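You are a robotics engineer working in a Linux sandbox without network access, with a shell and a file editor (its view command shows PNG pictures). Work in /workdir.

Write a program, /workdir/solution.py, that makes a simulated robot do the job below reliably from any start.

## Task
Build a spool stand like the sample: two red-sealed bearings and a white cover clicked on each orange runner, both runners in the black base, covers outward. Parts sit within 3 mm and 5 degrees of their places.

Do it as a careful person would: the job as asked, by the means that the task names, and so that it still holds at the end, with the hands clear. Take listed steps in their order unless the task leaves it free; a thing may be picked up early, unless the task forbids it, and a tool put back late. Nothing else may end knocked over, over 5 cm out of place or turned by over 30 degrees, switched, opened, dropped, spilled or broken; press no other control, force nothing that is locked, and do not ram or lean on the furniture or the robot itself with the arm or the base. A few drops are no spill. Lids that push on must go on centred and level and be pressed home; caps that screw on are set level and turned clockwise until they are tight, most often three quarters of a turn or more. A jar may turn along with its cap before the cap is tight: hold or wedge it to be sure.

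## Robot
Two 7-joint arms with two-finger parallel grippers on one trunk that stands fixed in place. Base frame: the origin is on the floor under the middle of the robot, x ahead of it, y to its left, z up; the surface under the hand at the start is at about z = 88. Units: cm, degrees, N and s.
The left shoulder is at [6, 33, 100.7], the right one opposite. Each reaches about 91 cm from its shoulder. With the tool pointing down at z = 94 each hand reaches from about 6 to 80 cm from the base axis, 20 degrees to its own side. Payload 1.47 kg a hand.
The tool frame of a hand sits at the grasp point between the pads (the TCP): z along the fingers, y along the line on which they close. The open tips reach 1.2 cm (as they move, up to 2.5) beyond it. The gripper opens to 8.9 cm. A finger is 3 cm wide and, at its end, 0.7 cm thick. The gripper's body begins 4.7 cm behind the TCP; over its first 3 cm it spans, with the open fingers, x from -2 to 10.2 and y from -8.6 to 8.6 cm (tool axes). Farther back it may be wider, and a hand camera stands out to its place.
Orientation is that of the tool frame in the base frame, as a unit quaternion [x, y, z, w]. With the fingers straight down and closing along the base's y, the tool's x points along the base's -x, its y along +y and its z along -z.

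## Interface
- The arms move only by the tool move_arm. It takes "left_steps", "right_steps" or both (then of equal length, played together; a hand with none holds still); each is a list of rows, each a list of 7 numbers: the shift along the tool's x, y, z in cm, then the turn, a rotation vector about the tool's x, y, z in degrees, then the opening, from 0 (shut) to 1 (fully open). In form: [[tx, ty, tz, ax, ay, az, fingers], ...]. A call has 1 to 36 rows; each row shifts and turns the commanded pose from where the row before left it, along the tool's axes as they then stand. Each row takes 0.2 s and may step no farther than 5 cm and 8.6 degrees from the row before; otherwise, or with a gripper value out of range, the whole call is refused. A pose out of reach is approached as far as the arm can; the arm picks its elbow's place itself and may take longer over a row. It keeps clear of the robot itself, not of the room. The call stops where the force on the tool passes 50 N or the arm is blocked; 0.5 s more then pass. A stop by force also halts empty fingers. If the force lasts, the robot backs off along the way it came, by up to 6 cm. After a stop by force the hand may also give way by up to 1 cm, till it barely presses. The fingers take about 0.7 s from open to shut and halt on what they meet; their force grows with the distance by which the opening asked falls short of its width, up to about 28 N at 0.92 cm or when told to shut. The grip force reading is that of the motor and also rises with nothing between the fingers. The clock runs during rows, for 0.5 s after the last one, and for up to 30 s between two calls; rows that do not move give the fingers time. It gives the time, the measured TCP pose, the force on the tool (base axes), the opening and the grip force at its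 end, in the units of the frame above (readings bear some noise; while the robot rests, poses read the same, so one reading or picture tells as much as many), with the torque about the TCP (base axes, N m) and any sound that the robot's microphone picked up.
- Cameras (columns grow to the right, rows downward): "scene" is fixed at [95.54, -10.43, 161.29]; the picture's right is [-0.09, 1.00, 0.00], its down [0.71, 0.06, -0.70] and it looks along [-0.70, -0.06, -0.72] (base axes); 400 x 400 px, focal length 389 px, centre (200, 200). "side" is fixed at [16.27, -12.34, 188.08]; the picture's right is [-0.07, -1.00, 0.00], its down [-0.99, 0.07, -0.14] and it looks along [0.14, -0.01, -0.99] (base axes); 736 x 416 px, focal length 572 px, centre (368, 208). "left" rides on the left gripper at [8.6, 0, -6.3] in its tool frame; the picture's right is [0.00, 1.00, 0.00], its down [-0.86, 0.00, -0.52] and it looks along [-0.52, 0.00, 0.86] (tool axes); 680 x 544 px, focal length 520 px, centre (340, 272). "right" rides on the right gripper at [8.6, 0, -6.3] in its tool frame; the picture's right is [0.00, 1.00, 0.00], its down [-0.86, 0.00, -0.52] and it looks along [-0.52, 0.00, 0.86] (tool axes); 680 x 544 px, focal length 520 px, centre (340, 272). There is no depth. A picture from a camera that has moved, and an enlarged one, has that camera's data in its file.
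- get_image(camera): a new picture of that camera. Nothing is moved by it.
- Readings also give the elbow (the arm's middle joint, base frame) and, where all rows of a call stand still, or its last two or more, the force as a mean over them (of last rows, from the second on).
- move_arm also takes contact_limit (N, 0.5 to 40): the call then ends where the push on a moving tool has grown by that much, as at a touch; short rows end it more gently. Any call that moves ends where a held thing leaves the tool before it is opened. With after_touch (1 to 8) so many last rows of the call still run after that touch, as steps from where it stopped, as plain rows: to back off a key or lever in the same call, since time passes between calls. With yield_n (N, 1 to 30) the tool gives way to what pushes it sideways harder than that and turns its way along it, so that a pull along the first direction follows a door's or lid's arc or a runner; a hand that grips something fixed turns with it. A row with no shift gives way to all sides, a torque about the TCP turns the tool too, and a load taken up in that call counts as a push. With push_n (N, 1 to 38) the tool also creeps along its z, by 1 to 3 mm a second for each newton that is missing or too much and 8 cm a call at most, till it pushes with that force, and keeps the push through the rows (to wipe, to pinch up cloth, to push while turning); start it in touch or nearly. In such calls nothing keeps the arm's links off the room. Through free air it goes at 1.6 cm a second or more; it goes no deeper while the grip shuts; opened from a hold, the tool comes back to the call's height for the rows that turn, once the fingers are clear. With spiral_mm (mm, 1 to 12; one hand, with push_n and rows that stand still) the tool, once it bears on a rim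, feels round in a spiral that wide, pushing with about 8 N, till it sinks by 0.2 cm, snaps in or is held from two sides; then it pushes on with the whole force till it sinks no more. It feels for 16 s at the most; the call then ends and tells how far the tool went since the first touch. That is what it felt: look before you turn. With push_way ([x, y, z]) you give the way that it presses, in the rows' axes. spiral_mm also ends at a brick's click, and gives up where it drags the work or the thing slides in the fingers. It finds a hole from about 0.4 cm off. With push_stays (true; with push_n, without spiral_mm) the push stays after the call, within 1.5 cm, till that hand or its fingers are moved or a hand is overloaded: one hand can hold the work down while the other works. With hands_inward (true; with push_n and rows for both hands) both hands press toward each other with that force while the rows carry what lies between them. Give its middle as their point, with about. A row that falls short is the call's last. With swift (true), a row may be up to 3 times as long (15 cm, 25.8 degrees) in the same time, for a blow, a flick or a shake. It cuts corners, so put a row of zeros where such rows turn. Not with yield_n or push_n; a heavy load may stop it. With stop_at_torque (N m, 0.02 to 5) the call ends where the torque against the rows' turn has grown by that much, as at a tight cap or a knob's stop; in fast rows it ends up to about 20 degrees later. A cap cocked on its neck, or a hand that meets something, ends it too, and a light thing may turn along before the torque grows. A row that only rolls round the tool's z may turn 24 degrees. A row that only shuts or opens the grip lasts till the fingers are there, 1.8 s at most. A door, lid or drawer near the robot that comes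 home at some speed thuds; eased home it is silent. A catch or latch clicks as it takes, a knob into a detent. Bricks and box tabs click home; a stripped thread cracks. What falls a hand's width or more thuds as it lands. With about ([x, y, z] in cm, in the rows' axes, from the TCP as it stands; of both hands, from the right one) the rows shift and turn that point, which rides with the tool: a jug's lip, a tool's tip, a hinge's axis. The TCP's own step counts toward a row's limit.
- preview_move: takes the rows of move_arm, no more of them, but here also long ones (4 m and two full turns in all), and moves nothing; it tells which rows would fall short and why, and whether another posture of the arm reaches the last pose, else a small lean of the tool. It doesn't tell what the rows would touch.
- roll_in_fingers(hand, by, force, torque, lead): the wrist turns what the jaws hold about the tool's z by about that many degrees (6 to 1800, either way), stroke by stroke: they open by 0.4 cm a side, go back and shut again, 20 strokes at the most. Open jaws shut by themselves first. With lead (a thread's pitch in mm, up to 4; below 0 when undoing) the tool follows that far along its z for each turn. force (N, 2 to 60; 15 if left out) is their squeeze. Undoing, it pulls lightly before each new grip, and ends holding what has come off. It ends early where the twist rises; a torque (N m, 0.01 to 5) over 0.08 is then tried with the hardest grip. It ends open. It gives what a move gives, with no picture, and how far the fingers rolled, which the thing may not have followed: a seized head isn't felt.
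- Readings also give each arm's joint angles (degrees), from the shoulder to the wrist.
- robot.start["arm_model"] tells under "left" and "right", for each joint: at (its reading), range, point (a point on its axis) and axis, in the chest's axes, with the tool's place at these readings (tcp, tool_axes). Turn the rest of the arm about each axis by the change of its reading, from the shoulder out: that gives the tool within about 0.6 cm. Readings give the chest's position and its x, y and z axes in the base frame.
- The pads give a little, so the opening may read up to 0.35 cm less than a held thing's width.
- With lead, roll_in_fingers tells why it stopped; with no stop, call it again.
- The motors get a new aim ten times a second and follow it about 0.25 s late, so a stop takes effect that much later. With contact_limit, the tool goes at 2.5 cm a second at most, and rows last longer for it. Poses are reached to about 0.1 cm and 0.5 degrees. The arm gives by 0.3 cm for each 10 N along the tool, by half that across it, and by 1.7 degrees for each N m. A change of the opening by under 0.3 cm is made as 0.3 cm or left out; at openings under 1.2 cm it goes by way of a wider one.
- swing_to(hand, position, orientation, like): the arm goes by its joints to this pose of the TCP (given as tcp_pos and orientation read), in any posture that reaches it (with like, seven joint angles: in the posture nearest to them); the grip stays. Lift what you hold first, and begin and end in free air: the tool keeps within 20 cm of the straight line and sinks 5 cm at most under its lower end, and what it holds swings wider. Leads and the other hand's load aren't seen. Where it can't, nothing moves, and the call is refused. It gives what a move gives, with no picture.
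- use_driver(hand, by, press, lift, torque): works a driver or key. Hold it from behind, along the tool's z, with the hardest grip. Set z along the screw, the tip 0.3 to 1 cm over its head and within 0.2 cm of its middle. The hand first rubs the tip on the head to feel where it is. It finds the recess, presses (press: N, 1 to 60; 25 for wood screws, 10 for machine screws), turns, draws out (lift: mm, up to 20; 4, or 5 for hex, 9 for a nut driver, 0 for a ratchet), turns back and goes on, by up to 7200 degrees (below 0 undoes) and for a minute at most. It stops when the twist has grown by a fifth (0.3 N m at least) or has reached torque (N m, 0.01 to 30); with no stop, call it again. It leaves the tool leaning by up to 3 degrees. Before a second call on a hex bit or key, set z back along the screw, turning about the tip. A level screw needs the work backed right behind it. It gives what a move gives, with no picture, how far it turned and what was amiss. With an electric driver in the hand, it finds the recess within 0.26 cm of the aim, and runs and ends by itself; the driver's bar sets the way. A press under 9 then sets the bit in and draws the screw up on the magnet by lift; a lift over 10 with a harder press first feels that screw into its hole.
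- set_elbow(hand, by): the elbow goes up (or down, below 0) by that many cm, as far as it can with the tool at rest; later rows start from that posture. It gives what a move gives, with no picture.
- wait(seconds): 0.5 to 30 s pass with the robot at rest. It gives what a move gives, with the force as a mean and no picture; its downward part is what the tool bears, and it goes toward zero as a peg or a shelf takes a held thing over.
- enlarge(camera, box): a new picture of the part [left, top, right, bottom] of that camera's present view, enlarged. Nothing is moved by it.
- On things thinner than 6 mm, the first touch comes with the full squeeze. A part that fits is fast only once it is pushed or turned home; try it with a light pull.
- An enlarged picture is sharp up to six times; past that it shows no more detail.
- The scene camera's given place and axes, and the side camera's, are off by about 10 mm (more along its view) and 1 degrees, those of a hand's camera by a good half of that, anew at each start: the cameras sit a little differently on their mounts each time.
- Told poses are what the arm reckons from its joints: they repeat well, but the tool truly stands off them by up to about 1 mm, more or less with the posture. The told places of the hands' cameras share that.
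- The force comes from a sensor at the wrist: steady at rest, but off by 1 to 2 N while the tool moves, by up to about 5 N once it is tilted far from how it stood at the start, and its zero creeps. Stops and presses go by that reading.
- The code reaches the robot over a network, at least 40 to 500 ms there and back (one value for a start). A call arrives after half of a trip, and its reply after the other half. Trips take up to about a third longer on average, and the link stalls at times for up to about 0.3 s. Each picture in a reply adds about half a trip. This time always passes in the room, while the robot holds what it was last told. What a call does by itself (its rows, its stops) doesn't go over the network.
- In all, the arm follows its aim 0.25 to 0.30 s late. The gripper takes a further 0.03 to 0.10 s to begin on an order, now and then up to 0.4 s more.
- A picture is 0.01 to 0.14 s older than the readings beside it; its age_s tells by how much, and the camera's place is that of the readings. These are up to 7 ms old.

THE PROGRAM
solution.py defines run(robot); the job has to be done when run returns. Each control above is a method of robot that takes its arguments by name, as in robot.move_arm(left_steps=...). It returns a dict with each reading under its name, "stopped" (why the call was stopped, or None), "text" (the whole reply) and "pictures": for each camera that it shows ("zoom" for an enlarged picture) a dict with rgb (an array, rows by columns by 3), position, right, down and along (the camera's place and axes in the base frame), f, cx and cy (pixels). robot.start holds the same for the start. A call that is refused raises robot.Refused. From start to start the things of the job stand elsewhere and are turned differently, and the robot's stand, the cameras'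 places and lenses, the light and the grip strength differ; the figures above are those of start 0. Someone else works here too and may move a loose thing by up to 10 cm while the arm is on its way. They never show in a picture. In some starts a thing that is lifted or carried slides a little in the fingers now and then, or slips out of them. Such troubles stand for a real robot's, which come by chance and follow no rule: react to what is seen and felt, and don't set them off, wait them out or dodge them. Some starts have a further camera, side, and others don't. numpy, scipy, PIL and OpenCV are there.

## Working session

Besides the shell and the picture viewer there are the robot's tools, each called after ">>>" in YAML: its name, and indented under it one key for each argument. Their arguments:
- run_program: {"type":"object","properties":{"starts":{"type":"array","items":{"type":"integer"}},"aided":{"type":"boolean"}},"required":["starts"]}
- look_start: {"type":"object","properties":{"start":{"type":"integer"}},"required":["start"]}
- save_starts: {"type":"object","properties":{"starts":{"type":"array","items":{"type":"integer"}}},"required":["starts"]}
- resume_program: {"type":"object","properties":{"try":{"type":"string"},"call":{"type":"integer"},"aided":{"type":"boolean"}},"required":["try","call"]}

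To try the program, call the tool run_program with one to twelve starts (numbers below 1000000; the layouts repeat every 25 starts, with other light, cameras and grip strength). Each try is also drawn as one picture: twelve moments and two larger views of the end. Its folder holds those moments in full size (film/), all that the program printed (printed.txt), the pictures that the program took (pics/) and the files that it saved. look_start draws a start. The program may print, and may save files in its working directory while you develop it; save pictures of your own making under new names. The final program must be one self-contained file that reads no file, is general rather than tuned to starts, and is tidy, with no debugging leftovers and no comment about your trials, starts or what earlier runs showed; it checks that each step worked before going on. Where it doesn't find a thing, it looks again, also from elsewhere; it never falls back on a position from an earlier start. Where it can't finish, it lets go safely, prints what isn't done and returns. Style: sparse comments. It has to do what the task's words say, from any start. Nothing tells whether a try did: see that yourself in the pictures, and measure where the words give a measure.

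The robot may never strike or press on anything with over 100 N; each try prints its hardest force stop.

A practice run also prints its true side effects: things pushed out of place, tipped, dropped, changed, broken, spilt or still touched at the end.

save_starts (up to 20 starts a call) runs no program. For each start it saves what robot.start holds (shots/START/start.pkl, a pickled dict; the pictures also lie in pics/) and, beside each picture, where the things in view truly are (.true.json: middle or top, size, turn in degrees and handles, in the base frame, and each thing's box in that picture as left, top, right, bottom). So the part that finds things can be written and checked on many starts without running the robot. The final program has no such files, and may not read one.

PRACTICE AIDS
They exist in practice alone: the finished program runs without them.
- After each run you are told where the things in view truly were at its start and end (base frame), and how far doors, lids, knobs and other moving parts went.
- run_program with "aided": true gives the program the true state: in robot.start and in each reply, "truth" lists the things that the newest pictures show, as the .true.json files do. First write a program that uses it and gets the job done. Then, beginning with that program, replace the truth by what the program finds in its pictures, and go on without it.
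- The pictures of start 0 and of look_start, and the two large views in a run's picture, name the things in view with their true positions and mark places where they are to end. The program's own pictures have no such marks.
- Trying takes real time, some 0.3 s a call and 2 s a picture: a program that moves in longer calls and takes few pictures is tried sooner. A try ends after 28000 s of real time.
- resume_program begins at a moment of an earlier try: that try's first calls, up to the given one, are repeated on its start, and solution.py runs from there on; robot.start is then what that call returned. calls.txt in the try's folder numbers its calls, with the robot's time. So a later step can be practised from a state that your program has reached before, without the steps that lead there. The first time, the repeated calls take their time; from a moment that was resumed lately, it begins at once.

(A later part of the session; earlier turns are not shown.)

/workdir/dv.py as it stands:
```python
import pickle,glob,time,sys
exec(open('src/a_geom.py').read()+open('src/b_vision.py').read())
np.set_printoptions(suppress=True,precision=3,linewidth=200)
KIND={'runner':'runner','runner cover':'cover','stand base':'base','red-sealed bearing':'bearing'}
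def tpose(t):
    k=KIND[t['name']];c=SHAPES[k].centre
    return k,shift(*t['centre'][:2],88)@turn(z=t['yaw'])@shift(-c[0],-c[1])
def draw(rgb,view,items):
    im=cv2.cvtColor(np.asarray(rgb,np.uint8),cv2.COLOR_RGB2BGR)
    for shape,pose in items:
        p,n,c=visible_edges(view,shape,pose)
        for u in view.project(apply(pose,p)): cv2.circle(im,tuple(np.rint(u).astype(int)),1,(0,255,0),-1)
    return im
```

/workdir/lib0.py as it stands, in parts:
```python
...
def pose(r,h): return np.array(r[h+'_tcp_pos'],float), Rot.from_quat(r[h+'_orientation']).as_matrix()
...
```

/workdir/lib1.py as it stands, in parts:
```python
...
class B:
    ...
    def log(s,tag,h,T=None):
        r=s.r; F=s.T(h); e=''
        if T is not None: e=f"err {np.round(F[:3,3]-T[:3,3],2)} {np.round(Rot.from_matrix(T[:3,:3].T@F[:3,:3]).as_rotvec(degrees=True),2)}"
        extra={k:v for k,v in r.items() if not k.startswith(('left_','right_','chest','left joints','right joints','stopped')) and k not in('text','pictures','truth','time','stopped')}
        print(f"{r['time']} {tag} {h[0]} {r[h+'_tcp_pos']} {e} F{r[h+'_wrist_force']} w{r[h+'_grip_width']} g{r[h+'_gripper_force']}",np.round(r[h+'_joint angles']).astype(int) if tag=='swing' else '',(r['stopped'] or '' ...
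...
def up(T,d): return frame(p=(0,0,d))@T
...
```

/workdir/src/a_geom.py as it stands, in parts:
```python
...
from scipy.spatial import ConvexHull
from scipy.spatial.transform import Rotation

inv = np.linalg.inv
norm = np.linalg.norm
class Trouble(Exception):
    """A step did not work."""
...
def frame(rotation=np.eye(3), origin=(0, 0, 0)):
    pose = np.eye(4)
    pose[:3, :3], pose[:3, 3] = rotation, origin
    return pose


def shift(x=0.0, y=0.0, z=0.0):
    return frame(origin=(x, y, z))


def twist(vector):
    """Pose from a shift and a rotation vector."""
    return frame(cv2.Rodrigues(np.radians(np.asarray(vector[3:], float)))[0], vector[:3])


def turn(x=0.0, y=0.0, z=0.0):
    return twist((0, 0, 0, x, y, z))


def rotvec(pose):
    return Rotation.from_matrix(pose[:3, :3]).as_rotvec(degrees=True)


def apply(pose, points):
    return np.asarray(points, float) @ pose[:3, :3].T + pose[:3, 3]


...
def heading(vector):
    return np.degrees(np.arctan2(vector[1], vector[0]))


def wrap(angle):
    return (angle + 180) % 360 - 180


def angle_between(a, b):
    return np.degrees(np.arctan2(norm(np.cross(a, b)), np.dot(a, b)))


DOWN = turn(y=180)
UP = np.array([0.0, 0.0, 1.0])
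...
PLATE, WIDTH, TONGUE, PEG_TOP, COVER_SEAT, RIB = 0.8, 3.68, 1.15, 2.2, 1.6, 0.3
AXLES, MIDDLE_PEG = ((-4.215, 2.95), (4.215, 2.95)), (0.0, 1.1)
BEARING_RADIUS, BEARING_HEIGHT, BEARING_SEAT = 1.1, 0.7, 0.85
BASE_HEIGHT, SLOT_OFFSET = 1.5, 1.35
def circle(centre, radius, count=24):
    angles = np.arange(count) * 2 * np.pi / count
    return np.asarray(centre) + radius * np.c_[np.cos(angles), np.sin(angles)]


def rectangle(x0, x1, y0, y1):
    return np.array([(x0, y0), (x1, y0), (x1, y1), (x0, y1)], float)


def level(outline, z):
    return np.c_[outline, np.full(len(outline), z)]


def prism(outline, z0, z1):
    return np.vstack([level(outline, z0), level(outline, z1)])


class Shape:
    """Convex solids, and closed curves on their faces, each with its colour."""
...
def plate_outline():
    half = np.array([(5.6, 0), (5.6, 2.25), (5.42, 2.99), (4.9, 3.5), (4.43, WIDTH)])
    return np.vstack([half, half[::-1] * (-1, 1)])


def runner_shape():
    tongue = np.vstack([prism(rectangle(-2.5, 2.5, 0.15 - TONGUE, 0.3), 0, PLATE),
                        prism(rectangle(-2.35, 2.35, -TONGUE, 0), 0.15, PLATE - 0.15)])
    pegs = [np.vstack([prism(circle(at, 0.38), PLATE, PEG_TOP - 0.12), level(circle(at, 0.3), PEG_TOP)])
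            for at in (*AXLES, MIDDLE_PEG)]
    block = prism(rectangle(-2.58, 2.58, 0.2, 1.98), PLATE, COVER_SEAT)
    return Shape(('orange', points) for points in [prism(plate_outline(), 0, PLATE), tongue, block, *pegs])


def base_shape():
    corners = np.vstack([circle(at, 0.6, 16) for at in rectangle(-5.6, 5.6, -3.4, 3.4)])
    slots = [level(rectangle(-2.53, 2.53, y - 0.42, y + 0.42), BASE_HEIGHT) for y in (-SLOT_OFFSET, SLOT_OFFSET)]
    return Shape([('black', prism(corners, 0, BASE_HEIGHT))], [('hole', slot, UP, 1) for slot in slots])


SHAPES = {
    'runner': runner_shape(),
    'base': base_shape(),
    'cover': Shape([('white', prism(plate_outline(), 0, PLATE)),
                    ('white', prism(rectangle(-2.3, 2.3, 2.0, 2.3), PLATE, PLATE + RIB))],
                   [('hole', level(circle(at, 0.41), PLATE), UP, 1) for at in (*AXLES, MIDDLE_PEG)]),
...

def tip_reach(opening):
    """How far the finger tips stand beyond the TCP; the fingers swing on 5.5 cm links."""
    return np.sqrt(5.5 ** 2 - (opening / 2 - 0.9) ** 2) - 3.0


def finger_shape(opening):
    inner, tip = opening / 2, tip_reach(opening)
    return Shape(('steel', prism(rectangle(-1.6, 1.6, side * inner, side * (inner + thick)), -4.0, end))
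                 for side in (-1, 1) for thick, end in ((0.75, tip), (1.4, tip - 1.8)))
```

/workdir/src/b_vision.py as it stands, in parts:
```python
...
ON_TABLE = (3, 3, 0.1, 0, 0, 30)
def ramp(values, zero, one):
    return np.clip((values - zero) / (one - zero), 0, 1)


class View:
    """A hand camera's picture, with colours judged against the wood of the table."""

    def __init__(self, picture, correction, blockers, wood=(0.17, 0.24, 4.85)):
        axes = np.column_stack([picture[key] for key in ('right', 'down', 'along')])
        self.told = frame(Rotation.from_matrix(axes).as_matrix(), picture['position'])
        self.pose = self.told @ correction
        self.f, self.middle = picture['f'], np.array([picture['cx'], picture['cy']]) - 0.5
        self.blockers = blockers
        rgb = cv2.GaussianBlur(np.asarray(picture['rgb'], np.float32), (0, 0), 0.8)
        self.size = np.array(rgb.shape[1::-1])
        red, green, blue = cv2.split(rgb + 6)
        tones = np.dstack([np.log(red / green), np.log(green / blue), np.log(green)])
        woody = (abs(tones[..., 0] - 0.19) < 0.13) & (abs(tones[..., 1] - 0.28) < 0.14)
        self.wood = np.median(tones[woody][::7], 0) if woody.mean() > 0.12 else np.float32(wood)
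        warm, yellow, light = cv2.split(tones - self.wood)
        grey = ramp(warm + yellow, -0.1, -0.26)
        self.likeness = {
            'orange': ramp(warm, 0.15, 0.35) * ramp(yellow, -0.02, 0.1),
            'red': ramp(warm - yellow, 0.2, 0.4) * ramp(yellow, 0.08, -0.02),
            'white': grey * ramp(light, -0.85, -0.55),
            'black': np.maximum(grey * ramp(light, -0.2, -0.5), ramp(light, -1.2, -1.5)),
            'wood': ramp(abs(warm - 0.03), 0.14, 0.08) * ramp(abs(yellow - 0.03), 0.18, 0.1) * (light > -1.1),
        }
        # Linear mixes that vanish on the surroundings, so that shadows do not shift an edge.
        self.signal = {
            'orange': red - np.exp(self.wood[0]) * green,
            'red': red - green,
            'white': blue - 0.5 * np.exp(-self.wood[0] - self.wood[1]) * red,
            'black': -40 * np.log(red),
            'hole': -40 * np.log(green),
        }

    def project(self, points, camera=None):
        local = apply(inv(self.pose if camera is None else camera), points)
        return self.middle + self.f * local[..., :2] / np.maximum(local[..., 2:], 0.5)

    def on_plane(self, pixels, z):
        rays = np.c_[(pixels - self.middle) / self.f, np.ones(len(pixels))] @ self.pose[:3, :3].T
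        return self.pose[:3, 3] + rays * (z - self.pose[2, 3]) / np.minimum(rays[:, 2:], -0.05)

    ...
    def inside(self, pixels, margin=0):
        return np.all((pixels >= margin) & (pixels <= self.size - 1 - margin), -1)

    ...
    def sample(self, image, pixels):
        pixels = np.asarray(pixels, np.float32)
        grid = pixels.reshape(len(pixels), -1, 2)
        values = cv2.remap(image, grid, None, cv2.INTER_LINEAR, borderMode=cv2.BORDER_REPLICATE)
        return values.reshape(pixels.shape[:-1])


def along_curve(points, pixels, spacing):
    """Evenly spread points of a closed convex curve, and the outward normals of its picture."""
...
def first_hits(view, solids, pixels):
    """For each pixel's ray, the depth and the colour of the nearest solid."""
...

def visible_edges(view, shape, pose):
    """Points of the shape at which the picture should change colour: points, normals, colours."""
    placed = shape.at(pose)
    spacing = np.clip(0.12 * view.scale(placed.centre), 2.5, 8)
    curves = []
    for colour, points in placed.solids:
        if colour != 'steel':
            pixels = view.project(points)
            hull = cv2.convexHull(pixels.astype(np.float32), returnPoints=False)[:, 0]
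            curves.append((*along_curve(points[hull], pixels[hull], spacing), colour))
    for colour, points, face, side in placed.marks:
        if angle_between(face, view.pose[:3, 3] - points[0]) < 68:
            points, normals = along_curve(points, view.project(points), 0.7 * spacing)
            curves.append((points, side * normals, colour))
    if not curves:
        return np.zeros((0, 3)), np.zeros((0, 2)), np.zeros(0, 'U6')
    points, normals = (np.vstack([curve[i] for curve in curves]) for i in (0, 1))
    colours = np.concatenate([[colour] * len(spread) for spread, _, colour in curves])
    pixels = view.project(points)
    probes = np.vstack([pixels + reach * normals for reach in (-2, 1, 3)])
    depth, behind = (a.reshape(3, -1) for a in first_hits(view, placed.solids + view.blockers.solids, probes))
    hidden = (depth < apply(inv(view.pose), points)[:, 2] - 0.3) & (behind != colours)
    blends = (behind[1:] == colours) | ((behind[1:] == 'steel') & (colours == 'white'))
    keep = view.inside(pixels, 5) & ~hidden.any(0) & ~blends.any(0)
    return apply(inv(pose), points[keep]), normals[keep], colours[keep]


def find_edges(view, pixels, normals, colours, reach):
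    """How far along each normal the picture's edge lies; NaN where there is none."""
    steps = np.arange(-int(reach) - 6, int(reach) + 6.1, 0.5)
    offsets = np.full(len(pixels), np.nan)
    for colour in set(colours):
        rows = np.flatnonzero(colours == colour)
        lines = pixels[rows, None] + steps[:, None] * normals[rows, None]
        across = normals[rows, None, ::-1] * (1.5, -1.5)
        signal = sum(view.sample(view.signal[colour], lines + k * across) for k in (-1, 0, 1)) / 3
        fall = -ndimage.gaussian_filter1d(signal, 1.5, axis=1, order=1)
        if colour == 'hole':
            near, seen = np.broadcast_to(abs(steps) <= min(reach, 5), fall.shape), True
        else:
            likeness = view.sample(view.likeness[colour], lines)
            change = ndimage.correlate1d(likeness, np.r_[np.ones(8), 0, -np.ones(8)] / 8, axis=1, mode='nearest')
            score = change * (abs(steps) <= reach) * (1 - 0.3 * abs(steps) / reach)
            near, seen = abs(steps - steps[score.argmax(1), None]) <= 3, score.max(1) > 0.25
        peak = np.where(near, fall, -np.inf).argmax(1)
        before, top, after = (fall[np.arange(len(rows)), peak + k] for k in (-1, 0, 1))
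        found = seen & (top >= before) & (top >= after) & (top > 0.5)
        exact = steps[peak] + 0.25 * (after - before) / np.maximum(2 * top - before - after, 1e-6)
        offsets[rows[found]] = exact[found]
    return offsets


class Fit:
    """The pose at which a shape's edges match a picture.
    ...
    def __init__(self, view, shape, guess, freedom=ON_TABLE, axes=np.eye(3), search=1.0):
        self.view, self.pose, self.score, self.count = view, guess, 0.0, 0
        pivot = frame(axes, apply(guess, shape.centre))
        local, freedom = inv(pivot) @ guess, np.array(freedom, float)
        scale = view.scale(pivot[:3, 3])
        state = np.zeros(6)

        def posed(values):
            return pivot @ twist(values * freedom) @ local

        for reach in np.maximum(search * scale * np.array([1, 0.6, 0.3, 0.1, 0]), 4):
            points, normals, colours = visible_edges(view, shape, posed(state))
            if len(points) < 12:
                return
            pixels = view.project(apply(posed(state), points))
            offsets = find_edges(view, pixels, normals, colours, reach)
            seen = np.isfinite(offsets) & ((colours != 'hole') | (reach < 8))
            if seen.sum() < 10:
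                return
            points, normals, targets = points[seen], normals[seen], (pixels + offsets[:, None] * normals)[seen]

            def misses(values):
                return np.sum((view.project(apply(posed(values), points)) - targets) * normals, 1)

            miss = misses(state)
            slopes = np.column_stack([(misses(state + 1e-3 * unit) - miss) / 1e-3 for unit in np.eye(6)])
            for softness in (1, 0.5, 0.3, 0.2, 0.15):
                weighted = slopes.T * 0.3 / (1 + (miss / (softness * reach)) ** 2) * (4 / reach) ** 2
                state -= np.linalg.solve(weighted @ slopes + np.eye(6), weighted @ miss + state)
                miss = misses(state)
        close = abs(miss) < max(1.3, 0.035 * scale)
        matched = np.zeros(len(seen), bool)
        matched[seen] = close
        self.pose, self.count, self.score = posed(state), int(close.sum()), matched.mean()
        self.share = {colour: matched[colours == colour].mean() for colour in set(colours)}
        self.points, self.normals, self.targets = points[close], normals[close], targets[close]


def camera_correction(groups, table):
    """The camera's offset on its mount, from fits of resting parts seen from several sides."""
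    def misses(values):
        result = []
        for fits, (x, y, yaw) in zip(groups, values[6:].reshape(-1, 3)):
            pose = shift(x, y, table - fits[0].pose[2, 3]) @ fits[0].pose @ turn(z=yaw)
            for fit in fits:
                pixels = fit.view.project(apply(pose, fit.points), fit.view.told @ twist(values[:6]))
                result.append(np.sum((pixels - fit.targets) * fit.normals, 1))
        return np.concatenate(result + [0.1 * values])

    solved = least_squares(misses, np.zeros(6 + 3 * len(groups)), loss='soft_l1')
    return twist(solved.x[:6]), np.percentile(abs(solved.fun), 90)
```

View /workdir/v/m.png

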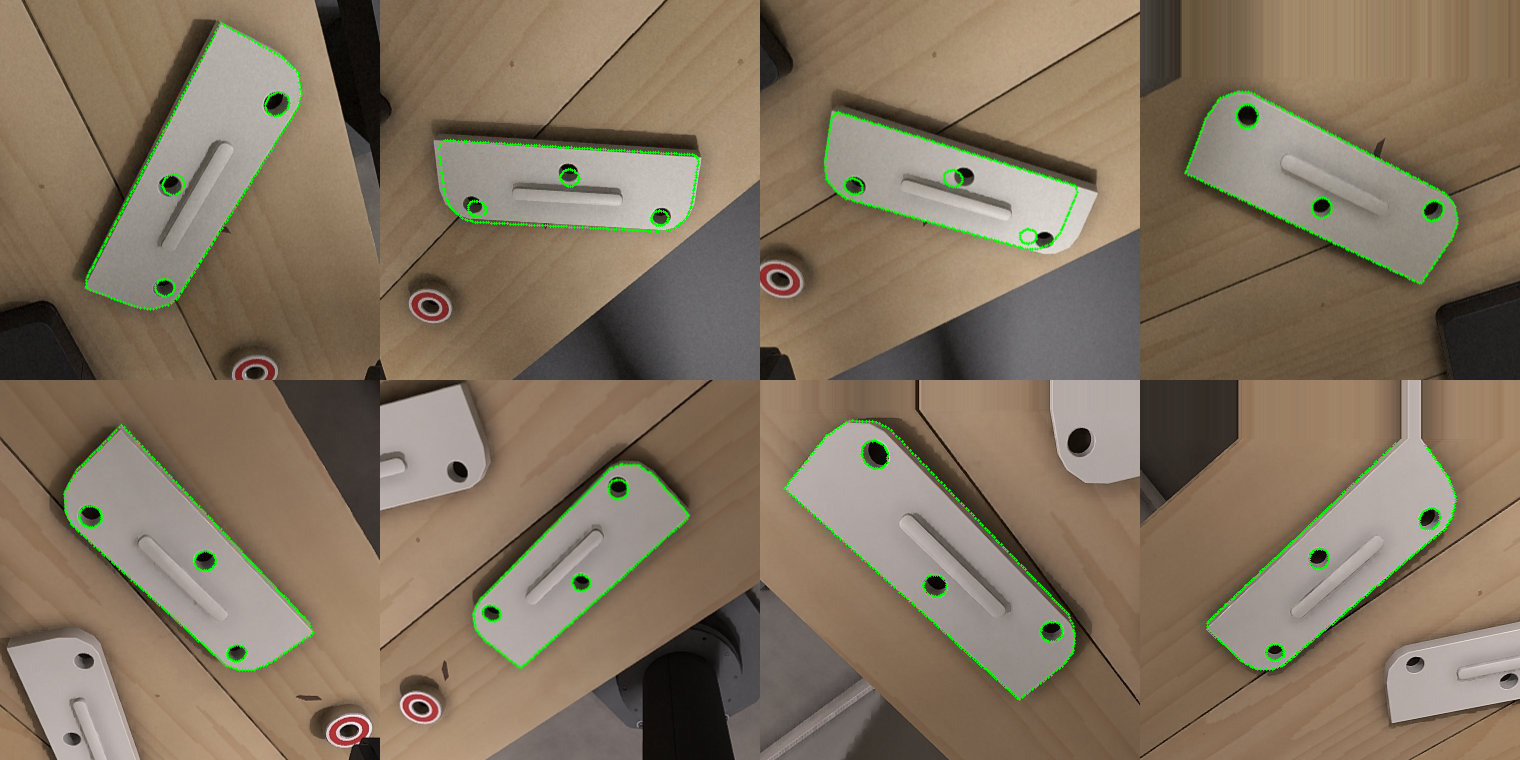

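```bash
cd /workdir; python3 - <<'E'
s=open('src/a_geom.py').read()
s=s.replace("""def runner_shape():""","""def creases(outline, z0, z1):
    return [('crease', level(outline, z1), UP, 1), ('crease', level(outline, z0), -UP, 1)]


def runner_shape():""")
s=s.replace("""    return Shape(('orange', points) for points in [prism(plate_outline(), 0, PLATE), tongue, block, *pegs])
""","""    return Shape([('orange', points) for points in (prism(plate_outline(), 0, PLATE), tongue, block, *pegs)],
                 creases(plate_outline(), 0, PLATE))


def cover_shape():
    rib = prism(rectangle(-2.3, 2.3, 2.0, 2.3), PLATE, PLATE + RIB)
    holes = [('hole', level(circle(at, 0.4), z), face, 1)
             for at in (*AXLES, MIDDLE_PEG) for z, face in ((PLATE, UP), (0, -UP))]
    return Shape([('white', prism(plate_outline(), 0, PLATE)), ('white', rib)],
                 holes + creases(plate_outline(), 0, PLATE))


def bearing_shape():
    seals = [('red', level(circle((0, 0), radius, 48), z), face, side)
             for radius, side in ((0.915, 1), (0.595, -1)) for z, face in ((BEARING_HEIGHT, UP), (0, -UP))]
    return Shape([('steel', prism(circle((0, 0), BEARING_RADIUS), 0, BEARING_HEIGHT))], seals)
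""")
a=s.index("SHAPES = {");b=s.index("def tip_reach")
s=s[:a]+"SHAPES = {'runner': runner_shape(), 'cover': cover_shape(), 'bearing': bearing_shape(), 'base': base_shape()}\n\n\n"+s[b:]
open('src/a_geom.py','w').write(s)
s=open('src/b_vision.py').read()
s=s.replace("ramp(light, -0.85, -0.55)","ramp(light, -1.25, -0.95)")
s=s.replace("""            'hole': -40 * np.log(green),
""","""            'hole': -40 * np.log(green),
            'crease': 40 * np.log(red),
""")
s=s.replace("def visible_edges(view, shape, pose):","def visible_edges(view, shape, pose, fine=True):")
s=s.replace("        if angle_between(face, view.pose[:3, 3] - points[0]) < 68:","        if (fine or colour == 'red') and angle_between(face, view.pose[:3, 3] - points[0]) < 68:")
s=s.replace("""    probes = np.vstack([pixels + reach * normals for reach in (-2, 1, 3)])
    depth, behind = (a.reshape(3, -1) for a in first_hits(view, placed.solids + view.blockers.solids, probes))
""","""    probes = np.vstack([pixels + reach * normals for reach in (-2, 1, 3, 7)])
    depth, behind = (a.reshape(4, -1) for a in first_hits(view, placed.solids + view.blockers.solids, probes))
""")
s=s.replace("""    keep = view.inside(pixels, 5) & ~hidden.any(0) & ~blends.any(0)
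""","""    keep = view.inside(pixels, 5) & ~hidden[:3].any(0) & ~blends[:2].any(0)
    # A side face that shows only as a thin strip has two edges that cannot be told apart.
    crease, same = colours == 'crease', behind[1:] == behind[0]
    strip = crease & same[0] & ~same[2]
    beside = (cdist(pixels, pixels[strip]) < 8) & (normals @ normals[strip].T > 0.95)
    keep &= ~beside.any(1) & (~crease | same.all(0))
""")
s=s.replace("""        if colour == 'hole':
            near,""","""        if colour == 'crease':
            fall = abs(fall)
        if colour in ('hole', 'crease'):
            near,""")
s=s.replace("visible_edges(view, shape, posed(state))","visible_edges(view, shape, posed(state), reach < 6 and part < 0.3)").replace(" & ((colours != 'hole') | (reach < 8))","")
s=s.replace("""        for reach in np.maximum(search * scale * np.array([1, 0.6, 0.3, 0.1, 0]), 4):
""","""        for part in (1, 0.7, 0.35, 0.15, 0, 0):
            reach = max(part * search * scale, 4)
""")
s=s.replace("blue - 0.5 * np.exp","blue - 0.7 * np.exp")
open('src/b_vision.py','w').write(s)
E
sed -i 's/^from scipy.spatial.transform import Rotation/from scipy.spatial.distance import cdist\n&/' src/a_geom.py
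python3 t.py | grep -vE "bearing mean|low bearing" | sed -e 's/mean.*sd//' -e 's/\[(.*//' | cut -c1-80 | paste - -; python3 t2.py | tr '|' '\n' | grep -E "cov (top|end|bottom) z0|run (top|end|bottom) z0"| paste - -
```

```text
006_start0/ left [0.465 0.498 0.032] [ 0.06  -0.319 -0.084] 0.67 	      runner  [0.014 0.01  0.013 0.056]
  low cover 0.48 218	006_start0/ right [0.066 0.146 0.3  ] [ 0.152  0.275 -0.366] 0.56 
      cover  [0.098 0.122 0.046 0.05 ]	006_start1/ left [0.614 0.239 0.5  ] [-0.175  0.677 -0.093] 1.05 
      runner  [0.017 0.019 0.037 0.031]	006_start1/ right [ 0.111  0.083 -0.118] [-0.019 -0.351 -0.141] 0.62 
      cover  [0.011 0.011 0.021 0.047]	006_start10 left [0.479 0.043 0.303] [-0.821 -0.226  0.569] 0.87 
      runner  [0.013 0.013 0.036 0.081]	006_start10 right [ 0.293 -0.365 -0.447] [ 0.317  0.159 -0.189] 0.57 
      cover  [0.014 0.011 0.016 0.035]	006_start16 left [-0.43   0.735  0.624] [-0.101 -0.522  0.993] 0.81 
      runner  [0.009 0.016 0.038 0.029]	006_start16 right [-0.018 -0.387 -1.214] [ 0.063  0.401 -0.612] 0.72 
      cover  [0.003 0.017 0.017 0.033]	006_start21 left [ 0.108 -0.142  0.281] [-0.15   0.306 -0.757] 0.91 
      runner  [0.014 0.013 0.032 0.058]	006_start21 right [ 0.255  0.362 -1.33 ] [ 0.19   0.428 -1.07 ] 0.52 
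      cover  [0.013 0.005 0.03  0.051]	006_start5/ left [-0.015  0.173  0.572] [ 0.588 -0.379  0.23 ] 0.95 
      runner  [0.007 0.012 0.028 0.033]	  low cover 0.35 77
006_start5/ right [ 0.867 -0.56  -0.328] [-0.575 -0.272 -0.313] 0.62 	      cover  [0.01  0.007 0.018 0.025]
 cov bottom z0.0        142 nan0.0 -0.016 -0.007 -0.004	cov bottom z0.8       2099 nan0.1 -0.007 -0.003 +0.002 
 cov end z0.0            49 nan0.0 -0.023 -0.002 +0.007	cov end z0.8           856 nan0.0 -0.003 +0.002 +0.006 
cov top z0.0           311 nan0.3 -0.305 -0.278 -0.263 	 cov top z0.8          1360 nan0.0 -0.008 -0.004 +0.001
run bottom z0.0        448 nan0.1 -0.050 -0.030 -0.005 	 run bottom z0.8       2519 nan0.2 -0.056 -0.010 +0.005
run end z0.0            84 nan0.0 -0.043 -0.032 -0.002 	 run end z0.8           926 nan0.0 -0.009 -0.003 +0.006
run top z0.0           122 nan0.0 -0.021 -0.005 -0.002 	 run top z0.8          1407 nan0.0 -0.010 -0.001 +0.004
```

```bash
cd /workdir; python3 - <<'E'
s=open('src/b_vision.py').read()
s=s.replace("""            'wood': ramp(""","""            'bright': grey * ramp(light, -0.45, -0.2),
            'wood': ramp(""")
s=s.replace("""def camera_correction(""",'''def best_fit(view, shape, guesses, freedom=ON_TABLE, axes=np.eye(3), search=1.0):
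    best = max((Fit(view, shape, guess, freedom, axes, search) for guess in guesses), key=Fit.merit)
    if 0.3 < best.score < 0.8:
        nearby = [best.pose @ shift(*step) for step in circle((0, 0), 0.2, 4)]
        best = max([best] + [Fit(view, shape, guess, freedom, axes, 0) for guess in nearby], key=Fit.merit)
    return best


def blobs(view, colours):
    """Pixel lists of the patches that have one of these colours."""
    mask = np.uint8((sum(view.likeness[colour] for colour in colours) > 0.5) & ~view.mask(view.blockers))
    if colours == ('red',):
        mask = cv2.morphologyEx(mask, cv2.MORPH_CLOSE, np.ones((7, 7)))
    else:
        mask = cv2.morphologyEx(mask, cv2.MORPH_OPEN, np.ones((7, 7)))
    count, labels, stats, _ = cv2.connectedComponentsWithStats(mask)
    return [np.argwhere(labels == i)[:, ::-1] for i in range(1, count) if stats[i, cv2.CC_STAT_AREA] > 15]


def detect(view, part, table, freedom=ON_TABLE, rest=np.eye(4)):
    """Fits of all things in the picture that look like this part lying on the table."""
    shape, found = part.shape, []
    lying = apply(rest, shape.points)
    low, high = lying.min(0), lying.max(0)
    middle, length = (low + high) / 2, high[0] - low[0]
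    for pixels in blobs(view, part.colours):
        spots = view.on_plane(pixels, table + 0.75 * (high[2] - low[2]))[:, :2]
        spread, directions = np.linalg.eigh(np.cov(spots.T))
        if not 0.55 * length < np.sqrt(12 * spread[1]) < 1.3 * length:
            continue
        guesses = [shift(*spots.mean(0), table) @ turn(z=heading(directions[:, 1]) + flip)
                   @ shift(-middle[0], -middle[1], -low[2]) @ rest
                   for flip in ((0,) if part.kind in ('bearing', 'base') else (0, 180))]
        fit = best_fit(view, shape, guesses, freedom, search=part.search)
        if fit.convincing():
            found.append(fit)
    return found


def camera_correction(''')
s=s.replace("self.view, self.pose, self.score, self.count = view, guess, 0.0, 0","self.view, self.shape, self.pose, self.score, self.count = view, shape, guess, 0.0, 0")
s=s.replace("""        self.share = {colour: matched[colours == colour].mean() for colour in set(colours)}
""","")
s=s.replace("""        matched = np.zeros(len(seen), bool)
        matched[seen] = close
        self.pose, self.count, self.score = posed(state), int(close.sum()), matched.mean()
""","""        weights = np.where(colours == 'crease', 0.3, 1.0)
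        self.pose, self.count, self.score = posed(state), int(close.sum()), weights[seen][close].sum() / weights.sum()
""")
s=s.replace("""points[close], normals[close], targets[close]
""",'''points[close], normals[close], targets[close]

    def merit(self):
        return self.score * min(self.count, 40)

    def convincing(self, least=0.6):
        """Most of the shape is in view, its edges match and its faces have the right colours."""
        if self.score < least:
            return False
        view, placed = self.view, self.shape.at(self.pose)
        pixels = np.argwhere(view.mask(placed))[::11, ::-1]
        free = ~view.mask(view.blockers)[pixels[:, 1], pixels[:, 0]]
        if free.mean() * view.inside(view.project(placed.points)).mean() < 0.5:
            return False
        colours = first_hits(view, placed.solids + view.blockers.solids, pixels)[1]
        return all(view.sample(view.likeness[colour], pixels[colours == colour]).mean() > 0.55
                   for colour in ('orange', 'white', 'black') if np.mean(colours == colour) > 0.15)
''')
s=s.replace("for part in (1, 0.7, 0.35, 0.15, 0, 0):","for part in (1, 0.7, 0.35, 0.15, 0, 0) if search else (0, 0, 0):")
open('src/b_vision.py','w').write(s)
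s=open('src/a_geom.py').read()
s=s.replace("def tip_reach(",'''class Part:
    """A loose part, with whatever has been mounted on it."""

    def __init__(self, kind, pose=None):
        self.kind, self.pose = kind, pose
        self.mounted = {}
        self.search = 0.25 if kind == 'bearing' else 1.0

    @property
    def shape(self):
        return sum((part.shape.at(SEATS[seat]) for seat, part in self.mounted.items()), SHAPES[self.kind])

    @property
    def centre(self):
        return apply(self.pose, SHAPES[self.kind].centre)

    @property
    def colours(self):
        own = {'runner': 'orange', 'cover': 'bright', 'bearing': 'red', 'base': 'black'}[self.kind]
        return (own, 'bright') if 'cover' in self.mounted else (own,)


SEATS = {
    'axle 1': shift(*AXLES[0], BEARING_SEAT),
    'axle 2': shift(*AXLES[1], BEARING_SEAT),
    'cover': shift(z=COVER_SEAT),
    'slot 1': shift(0, PLATE / 2 - SLOT_OFFSET, BASE_HEIGHT) @ turn(x=90),
    'slot 2': turn(z=180) @ shift(0, PLATE / 2 - SLOT_OFFSET, BASE_HEIGHT) @ turn(x=90),
}


def tip_reach(''')
open('src/a_geom.py','w').write(s)
E
cat > src/c_arm.py <<'E'
# ---------------------------------------------------------------- the arms

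FULL_OPENING = 8.9


class Chain:
    """Kinematics of one arm, for postures with the elbow up."""

    def __init__(self, start, side):
        model = start['arm_model'][side]
        chest = frame(np.transpose(start['chest axes']), start['chest position'])
        self.at, self.range = np.array(model['at']), np.array(model['range'])
        self.points, self.axes = apply(chest, model['point']), np.array(model['axis']) @ chest[:3, :3].T
        self.tool = chest @ frame(np.transpose(model['tool_axes']), model['tcp'])
        self.shoulder = self.points[0]
        self.roll_sense = np.sign(self.axes[6] @ self.tool[:3, 2])
        self.span = norm(self.points[3] - self.shoulder) + norm(self.points[4] - self.points[3])
        wrist = apply(inv(self.tool), self.points[5])
        self.wrist_back, self.wrist_side = -wrist[2], norm(wrist[:2])

    def forward(self, joints):
        pose, points, axes = np.eye(4), [], []
        for angle, point, axis in zip(joints - self.at, self.points, self.axes):
            points.append(apply(pose, point))
            axes.append(pose[:3, :3] @ axis)
            rotation = cv2.Rodrigues(np.radians(angle) * axis)[0]
            pose = pose @ frame(rotation, point - rotation @ point)
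        return pose @ self.tool, np.array(points), np.array(axes)

    def solve(self, goal):
        bearing = heading(goal[:3, 3] - self.wrist_back * goal[:3, 2] - self.shoulder)
        joints = np.array([bearing * self.axes[0, 2], 15, 0, 70, 0, 55, 0.0])
        joints[6] = self.roll_sense * lean_and_roll(inv(self.forward(joints)[0]) @ goal)[1]
        for _ in range(40):
            pose, points, axes = self.forward(joints)
            miss = np.r_[goal[:3, 3] - pose[:3, 3], 30 * np.radians(rotvec(goal @ inv(pose)))]
            if norm(miss) < 0.1:
                joints[6] = wrap(joints[6])
                return joints
            slopes = np.vstack([np.cross(axes, pose[:3, 3] - points).T, 30 * axes.T])
            slopes[:, 2] = 0
            step = np.degrees(slopes.T @ np.linalg.solve(slopes @ slopes.T + 0.5 * np.eye(6), miss))
            joints += step * min(1, 20 / abs(step).max())
        return None

    def slack(self, goal):
        """How far the arm is from being stretched."""
        shoulder = apply(inv(goal), self.shoulder)
        return self.span - np.hypot(norm(shoulder[:2]) - self.wrist_side, shoulder[2] + self.wrist_back)

    def strain(self, goal):
        """0 for an easy pose, about 1 near a limit of the arm, infinite beyond it."""
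        slack = self.slack(goal)
        joints = self.solve(goal) if slack > 1.0 else None
        if joints is None:
            return np.inf
        room = min((joints - self.range[:, 0]).min(), (self.range[:, 1] - joints).min())
        if room < 10 or abs(joints[6]) > 155 or joints[5] < 15:
            return np.inf
        return ramp(slack, 3, 1) + ramp(abs(joints[6]), 110, 155) + abs(joints[6]) / 900


def lean_and_roll(step):
    """Splits a turn into the lean of the z axis (a rotation vector) and the roll about it."""
    axis = np.cross(UP, step[:3, 2])
    lean = axis / max(norm(axis), 1e-9) * angle_between(UP, step[:3, 2])
    return lean, heading((turn(*-lean) @ step)[:3, 0])


def straight_way(start, goal, pace, extra_roll=0):
    lean, roll = lean_and_roll(inv(start) @ goal)
    roll, way = roll + extra_roll, goal[:3, 3] - start[:3, 3]
    count = int(max(norm(way) / pace, np.hypot(norm(lean), roll) / 8)) + 1
    return [shift(*(t * way)) @ start @ turn(*(t * lean)) @ turn(z=t * roll) for t in np.linspace(0, 1, count + 1)]


class Link:
    """The robot, and its latest readings."""

    def __init__(self, robot):
        self.robot, self.readings = robot, dict(robot.start)

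    def __call__(self, control, **arguments):
        try:
            reply = getattr(self.robot, control)(**arguments)
        except self.robot.Refused as refusal:
            raise Trouble(f'{control} was refused: {refusal}') from None
        self.readings.update(reply)
        return reply


class Arm:
    def __init__(self, link, side):
        self.link, self.side = link, side
        self.sign = 1 if side == 'left' else -1
        self.chain = Chain(link.readings, side)
        self.aim, self.asked_opening = self.pose, FULL_OPENING
        self.correction, self.wood, self.table = np.eye(4), WOOD, TABLE
        self.load = self.hold = self.load_width = None

    def read(self, name):
        return np.array(self.link.readings[f'{self.side}_{name}'], float)

    @property
    def pose(self):
        return frame(Rotation.from_quat(self.read('orientation')).as_matrix(), self.read('tcp_pos'))

    @property
    def opening(self):
        return float(self.read('grip_width'))

    @property
    def fingers(self):
        return finger_shape(self.opening).at(self.pose)

    def play(self, steps, **options):
        rows = [[*map(float, step), self.asked_opening / FULL_OPENING] for step in steps]
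        for first in range(0, len(rows), 36):
            reply = self.link('move_arm', **{f'{self.side}_steps': rows[first:first + 36]}, **options)
            if reply['stopped']:
                break
        return reply

    def way_to(self, goal, pace=3.5, start=None):
        """Poses on a straight line, rolling the way that the last joint allows."""
        start = self.aim if start is None else start
        roll, joints = lean_and_roll(inv(start) @ goal)[1], self.chain.solve(goal)
        extra = 0
        if joints is not None and abs(roll) > 15:
            needed = self.chain.roll_sense * (joints[6] - self.read('joint angles')[6])
            extra = 360 * round((needed - roll) / 360)
        return straight_way(start, goal, pace, extra)

    def move(self, goal, pace=3.5, settle=0, touch=None):
        """Goes to the goal; with touch, only until the push has grown by that many newtons."""
        way = self.way_to(goal, pace)
        steps = [np.r_[step[:3, 3], rotvec(step)] for step in (inv(a) @ b for a, b in zip(way, way[1:]))]
        reply = self.play(steps + [np.zeros(6)] * settle, **({'contact_limit': touch} if touch else {}))
        miss = inv(goal) @ self.pose
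        astray = bool(reply['stopped']) or norm(miss[:3, 3]) > 0.25 or norm(rotvec(miss)) > 1.5
        self.aim = self.pose if astray else goal @ twist(0.6 * np.r_[miss[:3, 3], rotvec(miss)])
        if self.load:
            self.check_load()
        if not touch and (reply['stopped'] or norm(miss[:3, 3]) > 2.5):
            raise Trouble(f'the {self.side} arm fell short: {reply["stopped"]}')
        return reply

    def move_exactly(self, goal):
        for _ in range(4):
            self.move(goal, pace=1.5, settle=2)
            miss = inv(goal) @ self.pose
            if norm(miss[:2, 3]) < 0.04 and abs(miss[2, 3]) < 0.08 and norm(rotvec(miss)) < 0.3:
                return

    def back_off(self, distance):
        self.move(self.aim @ shift(z=-distance), pace=1.5)

    def set_opening(self, opening):
        opening = float(np.clip(opening, 0, FULL_OPENING))
        if abs(opening - self.asked_opening) > 0.05:
            self.asked_opening = opening
            self.play([np.zeros(6)])

    def take(self, part, hold, width):
        self.set_opening(width - 1.2)
        if abs(self.opening - width + 0.05) > 0.4:
            found = self.opening
            self.set_opening(width + 1.0)
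            raise Trouble(f'the fingers shut to {found:.1f} cm on a {part.kind} of {width:.1f} cm')
        self.load, self.hold, self.load_width = part, hold, self.opening

    def check_load(self):
        part = self.load
        part.pose = self.pose @ self.hold
        if self.opening < self.load_width - 0.6:
            self.load = None
            raise Trouble(f'a {part.kind} slipped out of the {self.side} hand')

    def release(self, gap=1.0):
        self.load = None
        self.set_opening(self.opening + gap)


E
cat > src/d_table.py <<'E'
# ---------------------------------------------------------------- room on the table

def hand_points(opening):
    """Points on the underside of the hand (tool frame), and the room that each should have around it."""
    inner, tip = opening / 2, tip_reach(opening)
    fingers = [(x, side * (inner + out), z) for side in (-1, 1) for x in np.linspace(-1.5, 1.5, 5)
               for out, z in ((0.1, tip), (0.7, tip), (1.3, tip - 1.9), (1.6, tip - 4.5))]
    body = [(x, y, z) for x in (-2.5, 2.5) for y in np.linspace(-inner - 4.4, inner + 4.4, 7) for z in (-4.5, -8)]
    camera = [(x, y, z) for x in (5, 8, 10.8) for y in (-3, 0, 3) for z in (-4.6, -8)]
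    wrist = [(x, y, z) for x, y in circle((0, 0), 6.5, 10) for z in (-11, -16, -22)]
    points = np.array(fingers + body + camera + wrist)
    return points, np.arange(len(points)) >= len(fingers)


class Floorplan:
    """Heights over the table top. Space counts as free only where wood has been seen through it."""

    CORNER, CELL, CELLS, TALL = np.array([5.0, -70.0]), 0.25, (420, 520), 12

    def __init__(self):
        self.coarse = np.full((self.CELLS[0] // 4, self.CELLS[1] // 4), self.TALL, np.float32)
        self.edge = None

    def carve(self, view, fits, table):
        def disc(radius):
            return cv2.getStructuringElement(cv2.MORPH_ELLIPSE, (2 * radius + 1,) * 2)

        free = np.uint8(view.likeness['wood'] > 0.5)
        free = cv2.morphologyEx(free, cv2.MORPH_OPEN, disc(4))
        for fit in fits:
            free |= cv2.dilate(np.uint8(view.mask(fit.shape.at(fit.pose))), disc(5))
        free = cv2.erode(cv2.dilate(free, disc(6)), disc(9))
        spots = self.CORNER + np.indices(self.coarse.shape).reshape(2, -1).T + 0.5
        for height in range(self.TALL):
            pixels = view.project(level(spots, table + height))
            seen = (view.inside(pixels, 3) & (view.sample(free, pixels) > 0)).reshape(self.coarse.shape)
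            self.coarse[seen] = np.minimum(self.coarse[seen], height)
        wood = ndimage.binary_opening(self.coarse == 0, np.ones((3, 9)))
        if wood.any():
            self.edge = self.CORNER[0] + np.percentile(wood.argmax(0)[wood.any(0)], 25)

    def relief(self, shapes):
        return Relief(self, shapes)


class Relief:
    """The floor plan with these shapes standing on it."""

    def __init__(self, plan, shapes):
        self.plan = plan
        self.heights = np.kron(plan.coarse, np.ones((4, 4), np.float32))
        front = int((plan.edge + 2 - plan.CORNER[0]) / plan.CELL)
        self.heights[:front] = 0
        for _, points in sorted((solid for shape in shapes for solid in shape.solids), key=lambda s: s[1][:, 2].max()):
            outline = np.int32(np.column_stack(self.cells(points))[:, ::-1])
            cv2.fillConvexPoly(self.heights, cv2.convexHull(outline.copy()), float(points[:, 2].max() - TABLE))
        self.widened = [cv2.dilate(self.heights, cv2.getStructuringElement(cv2.MORPH_ELLIPSE, (size, size)))
                        for size in (1, 3, 7, 11, 27)]
        bare = self.heights == 0
        bare[:front] = False
        self.distances = ndimage.distance_transform_edt(bare) * plan.CELL

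    def cells(self, points):
        cells = np.floor((np.asarray(points)[..., :2] - self.plan.CORNER) / self.plan.CELL).astype(int)
        return tuple(np.moveaxis(np.clip(cells, 0, np.array(self.plan.CELLS) - 1), -1, 0))

    def room(self, points):
        """Distance from each point to the nearest thing or to the table's edge."""
        return self.distances[self.cells(points)]

    def buried(self, points, widening, above=0.0):
        heights = self.widened[widening][self.cells(points)]
        return (points[:, 2] - TABLE < heights + above) & ((heights > 0) | (points[:, 2] < TABLE - 0.3))

    def crowding(self, tool, opening):
        """0 where the hand has ample room, above 10 where it may touch something."""
        points, bulky = hand_points(opening)
        points = apply(tool, points)
        fingers, body = points[~bulky], points[bulky]
        hits = np.count_nonzero(self.buried(points, 0)) + np.count_nonzero(body[:, 2] < TABLE + 1)
        return ((10 + hits if hits else 0) + 2 * self.buried(fingers, 1).any() + 0.5 * self.buried(fingers, 2).any()
                + 2 * self.buried(body, 3, 0.5).any() + 0.7 * self.buried(body, 4, 0.5).any())

    def passable(self, way, opening, carried):
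        points = np.vstack([hand_points(opening)[0], carried])
        return not self.buried(np.vstack([apply(tool, points) for tool in way]), 2, 0.8).any()

    def free_poses(self, part, gap, yaws):
        """Poses at which the part, resting as it does now, keeps this gap to everything else."""
        centre = shift(*-part.centre[:2]) @ part.pose
        hull = cv2.convexHull(np.float32(apply(centre, part.shape.points)[:, :2]))[:, 0]
        outline = level(np.vstack([along_curve(hull, hull, 1.2)[0], hull / 2]), 0)
        spots = np.argwhere(self.distances[::6, ::6] > gap) * 6 * self.plan.CELL + self.plan.CORNER
        for yaw in yaws:
            fits = self.room(spots[:, None] + apply(turn(z=yaw), outline)[:, :2]).min(1) > gap
            turned = turn(z=yaw) @ centre
            yield from (shift(*spot) @ turned for spot in spots[fits])


# ---------------------------------------------------------------- grips

class Grip:
    """A way to take a resting part: `tool` is the hand's pose in the part's frame."""

    def __init__(self, part, spot, yaw, width, lean=0, cost=0.0):
        self.width, self.lean, self.cost = width, lean, cost + abs(lean) / 12
        self.opening = min(width + 1.1, FULL_OPENING)
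        # Leaning fingers meet the part near their lower corner.
        along = 1.3 * np.clip(lean / 20, -1, 1)
        rise = (1.5 - abs(along)) * np.sin(np.radians(abs(lean)))
        self.tool = (inv(part.pose) @ shift(*spot) @ shift(z=rise) @ turn(z=yaw) @ DOWN @ turn(y=lean)
                     @ shift(along, 0, -tip_reach(width)))


def grips_across(part, places, leans):
    """Grips across a long part, at these distances from its middle."""
    yaw, floor = heading(part.pose[:3, 0]), apply(part.pose, part.shape.points)[:, 2].min()
    flat = shift(*part.pose[:2, 3], floor) @ turn(z=yaw)
    solids = [points for _, points in part.shape.at(inv(flat) @ part.pose).solids]
    for x in places:
        between = np.vstack([s for s in solids if s[:, 0].min() < x + 1.4 and s[:, 0].max() > x - 1.4])
        low, high = between.min(0), between.max(0)
        spot = apply(flat, (x, (low[1] + high[1]) / 2, max(0.15, high[2] - 2.6)))
        for flip, lean in itertools.product((0, 180), leans):
            yield Grip(part, spot, yaw + flip, high[1] - low[1], lean, abs(x) / 4)


def grips_for(part, leans=(0,)):
    if part.kind == 'bearing':
        spot = part.centre + (0, 0, 0.12 - BEARING_HEIGHT / 2)
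        return [Grip(part, spot, yaw, 2 * BEARING_RADIUS, lean) for yaw in range(0, 360, 15) for lean in leans]
    grips = list(grips_across(part, (0, -1, 1) if part.kind == 'runner' else (0, -1.2, 1.2, -2.6, 2.6), leans))
    if part.kind == 'runner' and not part.mounted and part.pose[2, 2] > 0.99:
        block = apply(part.pose, (0, 1.0, PLATE + 0.12))
        grips += [Grip(part, block, heading(part.pose[:3, 1]) + flip, 5.16, lean, 1.0)
                  for flip in (0, 180) for lean in leans]
    return grips


def upright_grip(x, flip):
    """The hand's pose on a finished runner, from its upper edge and across its thickness."""
    return shift(x, 3.6, (COVER_SEAT + PLATE + RIB) / 2) @ turn(x=90) @ turn(z=flip)


def cheapest(options, enough=np.inf):
    """The option of least cost. Each is (first estimate, function giving what comes on top, choice)."""
    best, least = None, enough
    for estimate, rest, choice in sorted(options, key=lambda option: option[0]):
        if estimate >= least:
            break
        cost = estimate + rest()
        if cost < least:
            best, least = choice, cost
    return best, least


E
sed -i "s/^ON_TABLE = .*/TABLE = 88.0\nWOOD = (0.17, 0.24, 4.85)\nON_TABLE = (3, 3, 0.1, 0, 0, 30)/; s/wood=(0.17, 0.24, 4.85)/wood=WOOD/" src/b_vision.py
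sed -i "s#^exec.*#exec(''.join(open(f).read() for f in sorted(glob.glob('src/[a-y]_*.py'))))#" dv.py
cat > t4.py <<'E'
from dv import *
import json
data=[]
for s in range(25):
    d=pickle.load(open(f'shots/{s}/start.pkl','rb'))
    for h in('left','right'): data.append((f'{s}{h}',d['pictures'][h],frame(Rotation.from_quat(d[h+'_orientation']).as_matrix(),d[h+'_tcp_pos']),json.load(open(f'shots/{s}/pics/000_{h}.true.json'))['things']))
for f in glob.glob('runs/006*/shots.pkl'):
    for i,s in enumerate(pickle.load(open(f,'rb'))): data.append((f'{f[9:16]} {i}',s['pic'],s['T'][s['h']],s['truth']))
sc={};t0=time.time()
for n,p,T,th in data:
    v=View(p,np.eye(4),finger_shape(8.88).at(T));fm=v.mask(v.blockers)
    tr=[tpose(t) for t in th if t['name'] in KIND]
    for k in SHAPES:
        fs=detect(v,Part(k),88,(3,3,1,1,1,30) if k!='bearing' else (3,3,.5,0,0,0));used=set()
        for kk,P in tr:
            if kk!=k:continue
            px=v.project(apply(P,SHAPES[k].points));vis=v.inside(px,20).all() and not v.sample(np.uint8(fm),px).any()
            m=[i for i,F in enumerate(fs) if norm((F.pose-P)[:2,3])<2.5 and (k in('bearing','base') or abs(wrap(heading(F.pose[:3,0])-heading(P[:3,0])))<8)]
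            used|=set(m)
            if m: sc.setdefault(k,[]).append(fs[m[0]].score)
            elif vis: print('miss',n,k,px.mean(0))
        for i,F in enumerate(fs):
            if i not in used: print('false',n,k,F.pose[:3,3],round(F.score,2),F.count)
for k,v in sc.items():print(k,len(v),np.percentile(v,[0,5,25,50]))
print((time.time()-t0)/len(data))
E
python3 t4.py
```

```text
false 2right runner [ 41.145 -41.805  86.21 ] 0.61 86
miss 7right runner [499.189 431.94 ]
false 8right cover [ 57.612 -40.717  89.472] 0.64 61
false 9right runner [ 50.76  -45.053  84.66 ] 0.74 67
false 9right cover [ 43.63  -39.861  88.813] 0.61 66
false 18right runner [ 54.08  -44.534  85.594] 0.6 65
false 19right runner [ 51.175 -43.337  86.256] 0.69 63
false 21right cover [ 60.338 -38.476  90.044] 0.63 121
false start5/ 12 runner [ 72.502 -47.629  87.447] 0.65 201
miss start0/ 10 cover [287.24  242.149]
false start1/ 2 cover [ 62.507 -45.199  88.202] 0.67 51
false start1/ 3 cover [ 62.748 -45.48   88.057] 0.65 50
false start1/ 12 runner [ 64.908 -45.826  88.982] 0.6 198
false start10 3 runner [ 69.485 -39.943  85.495] 0.62 66
false start21 5 runner [66.565  7.921 88.319] 0.68 29
runner 114 [0.756 0.842 0.92  0.941]
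cover 118 [0.685 0.768 0.864 0.947]
bearing 265 [0.606 1.    1.    1.   ]
base 48 [0.697 0.761 0.862 0.892]
0.43270928468277203
```

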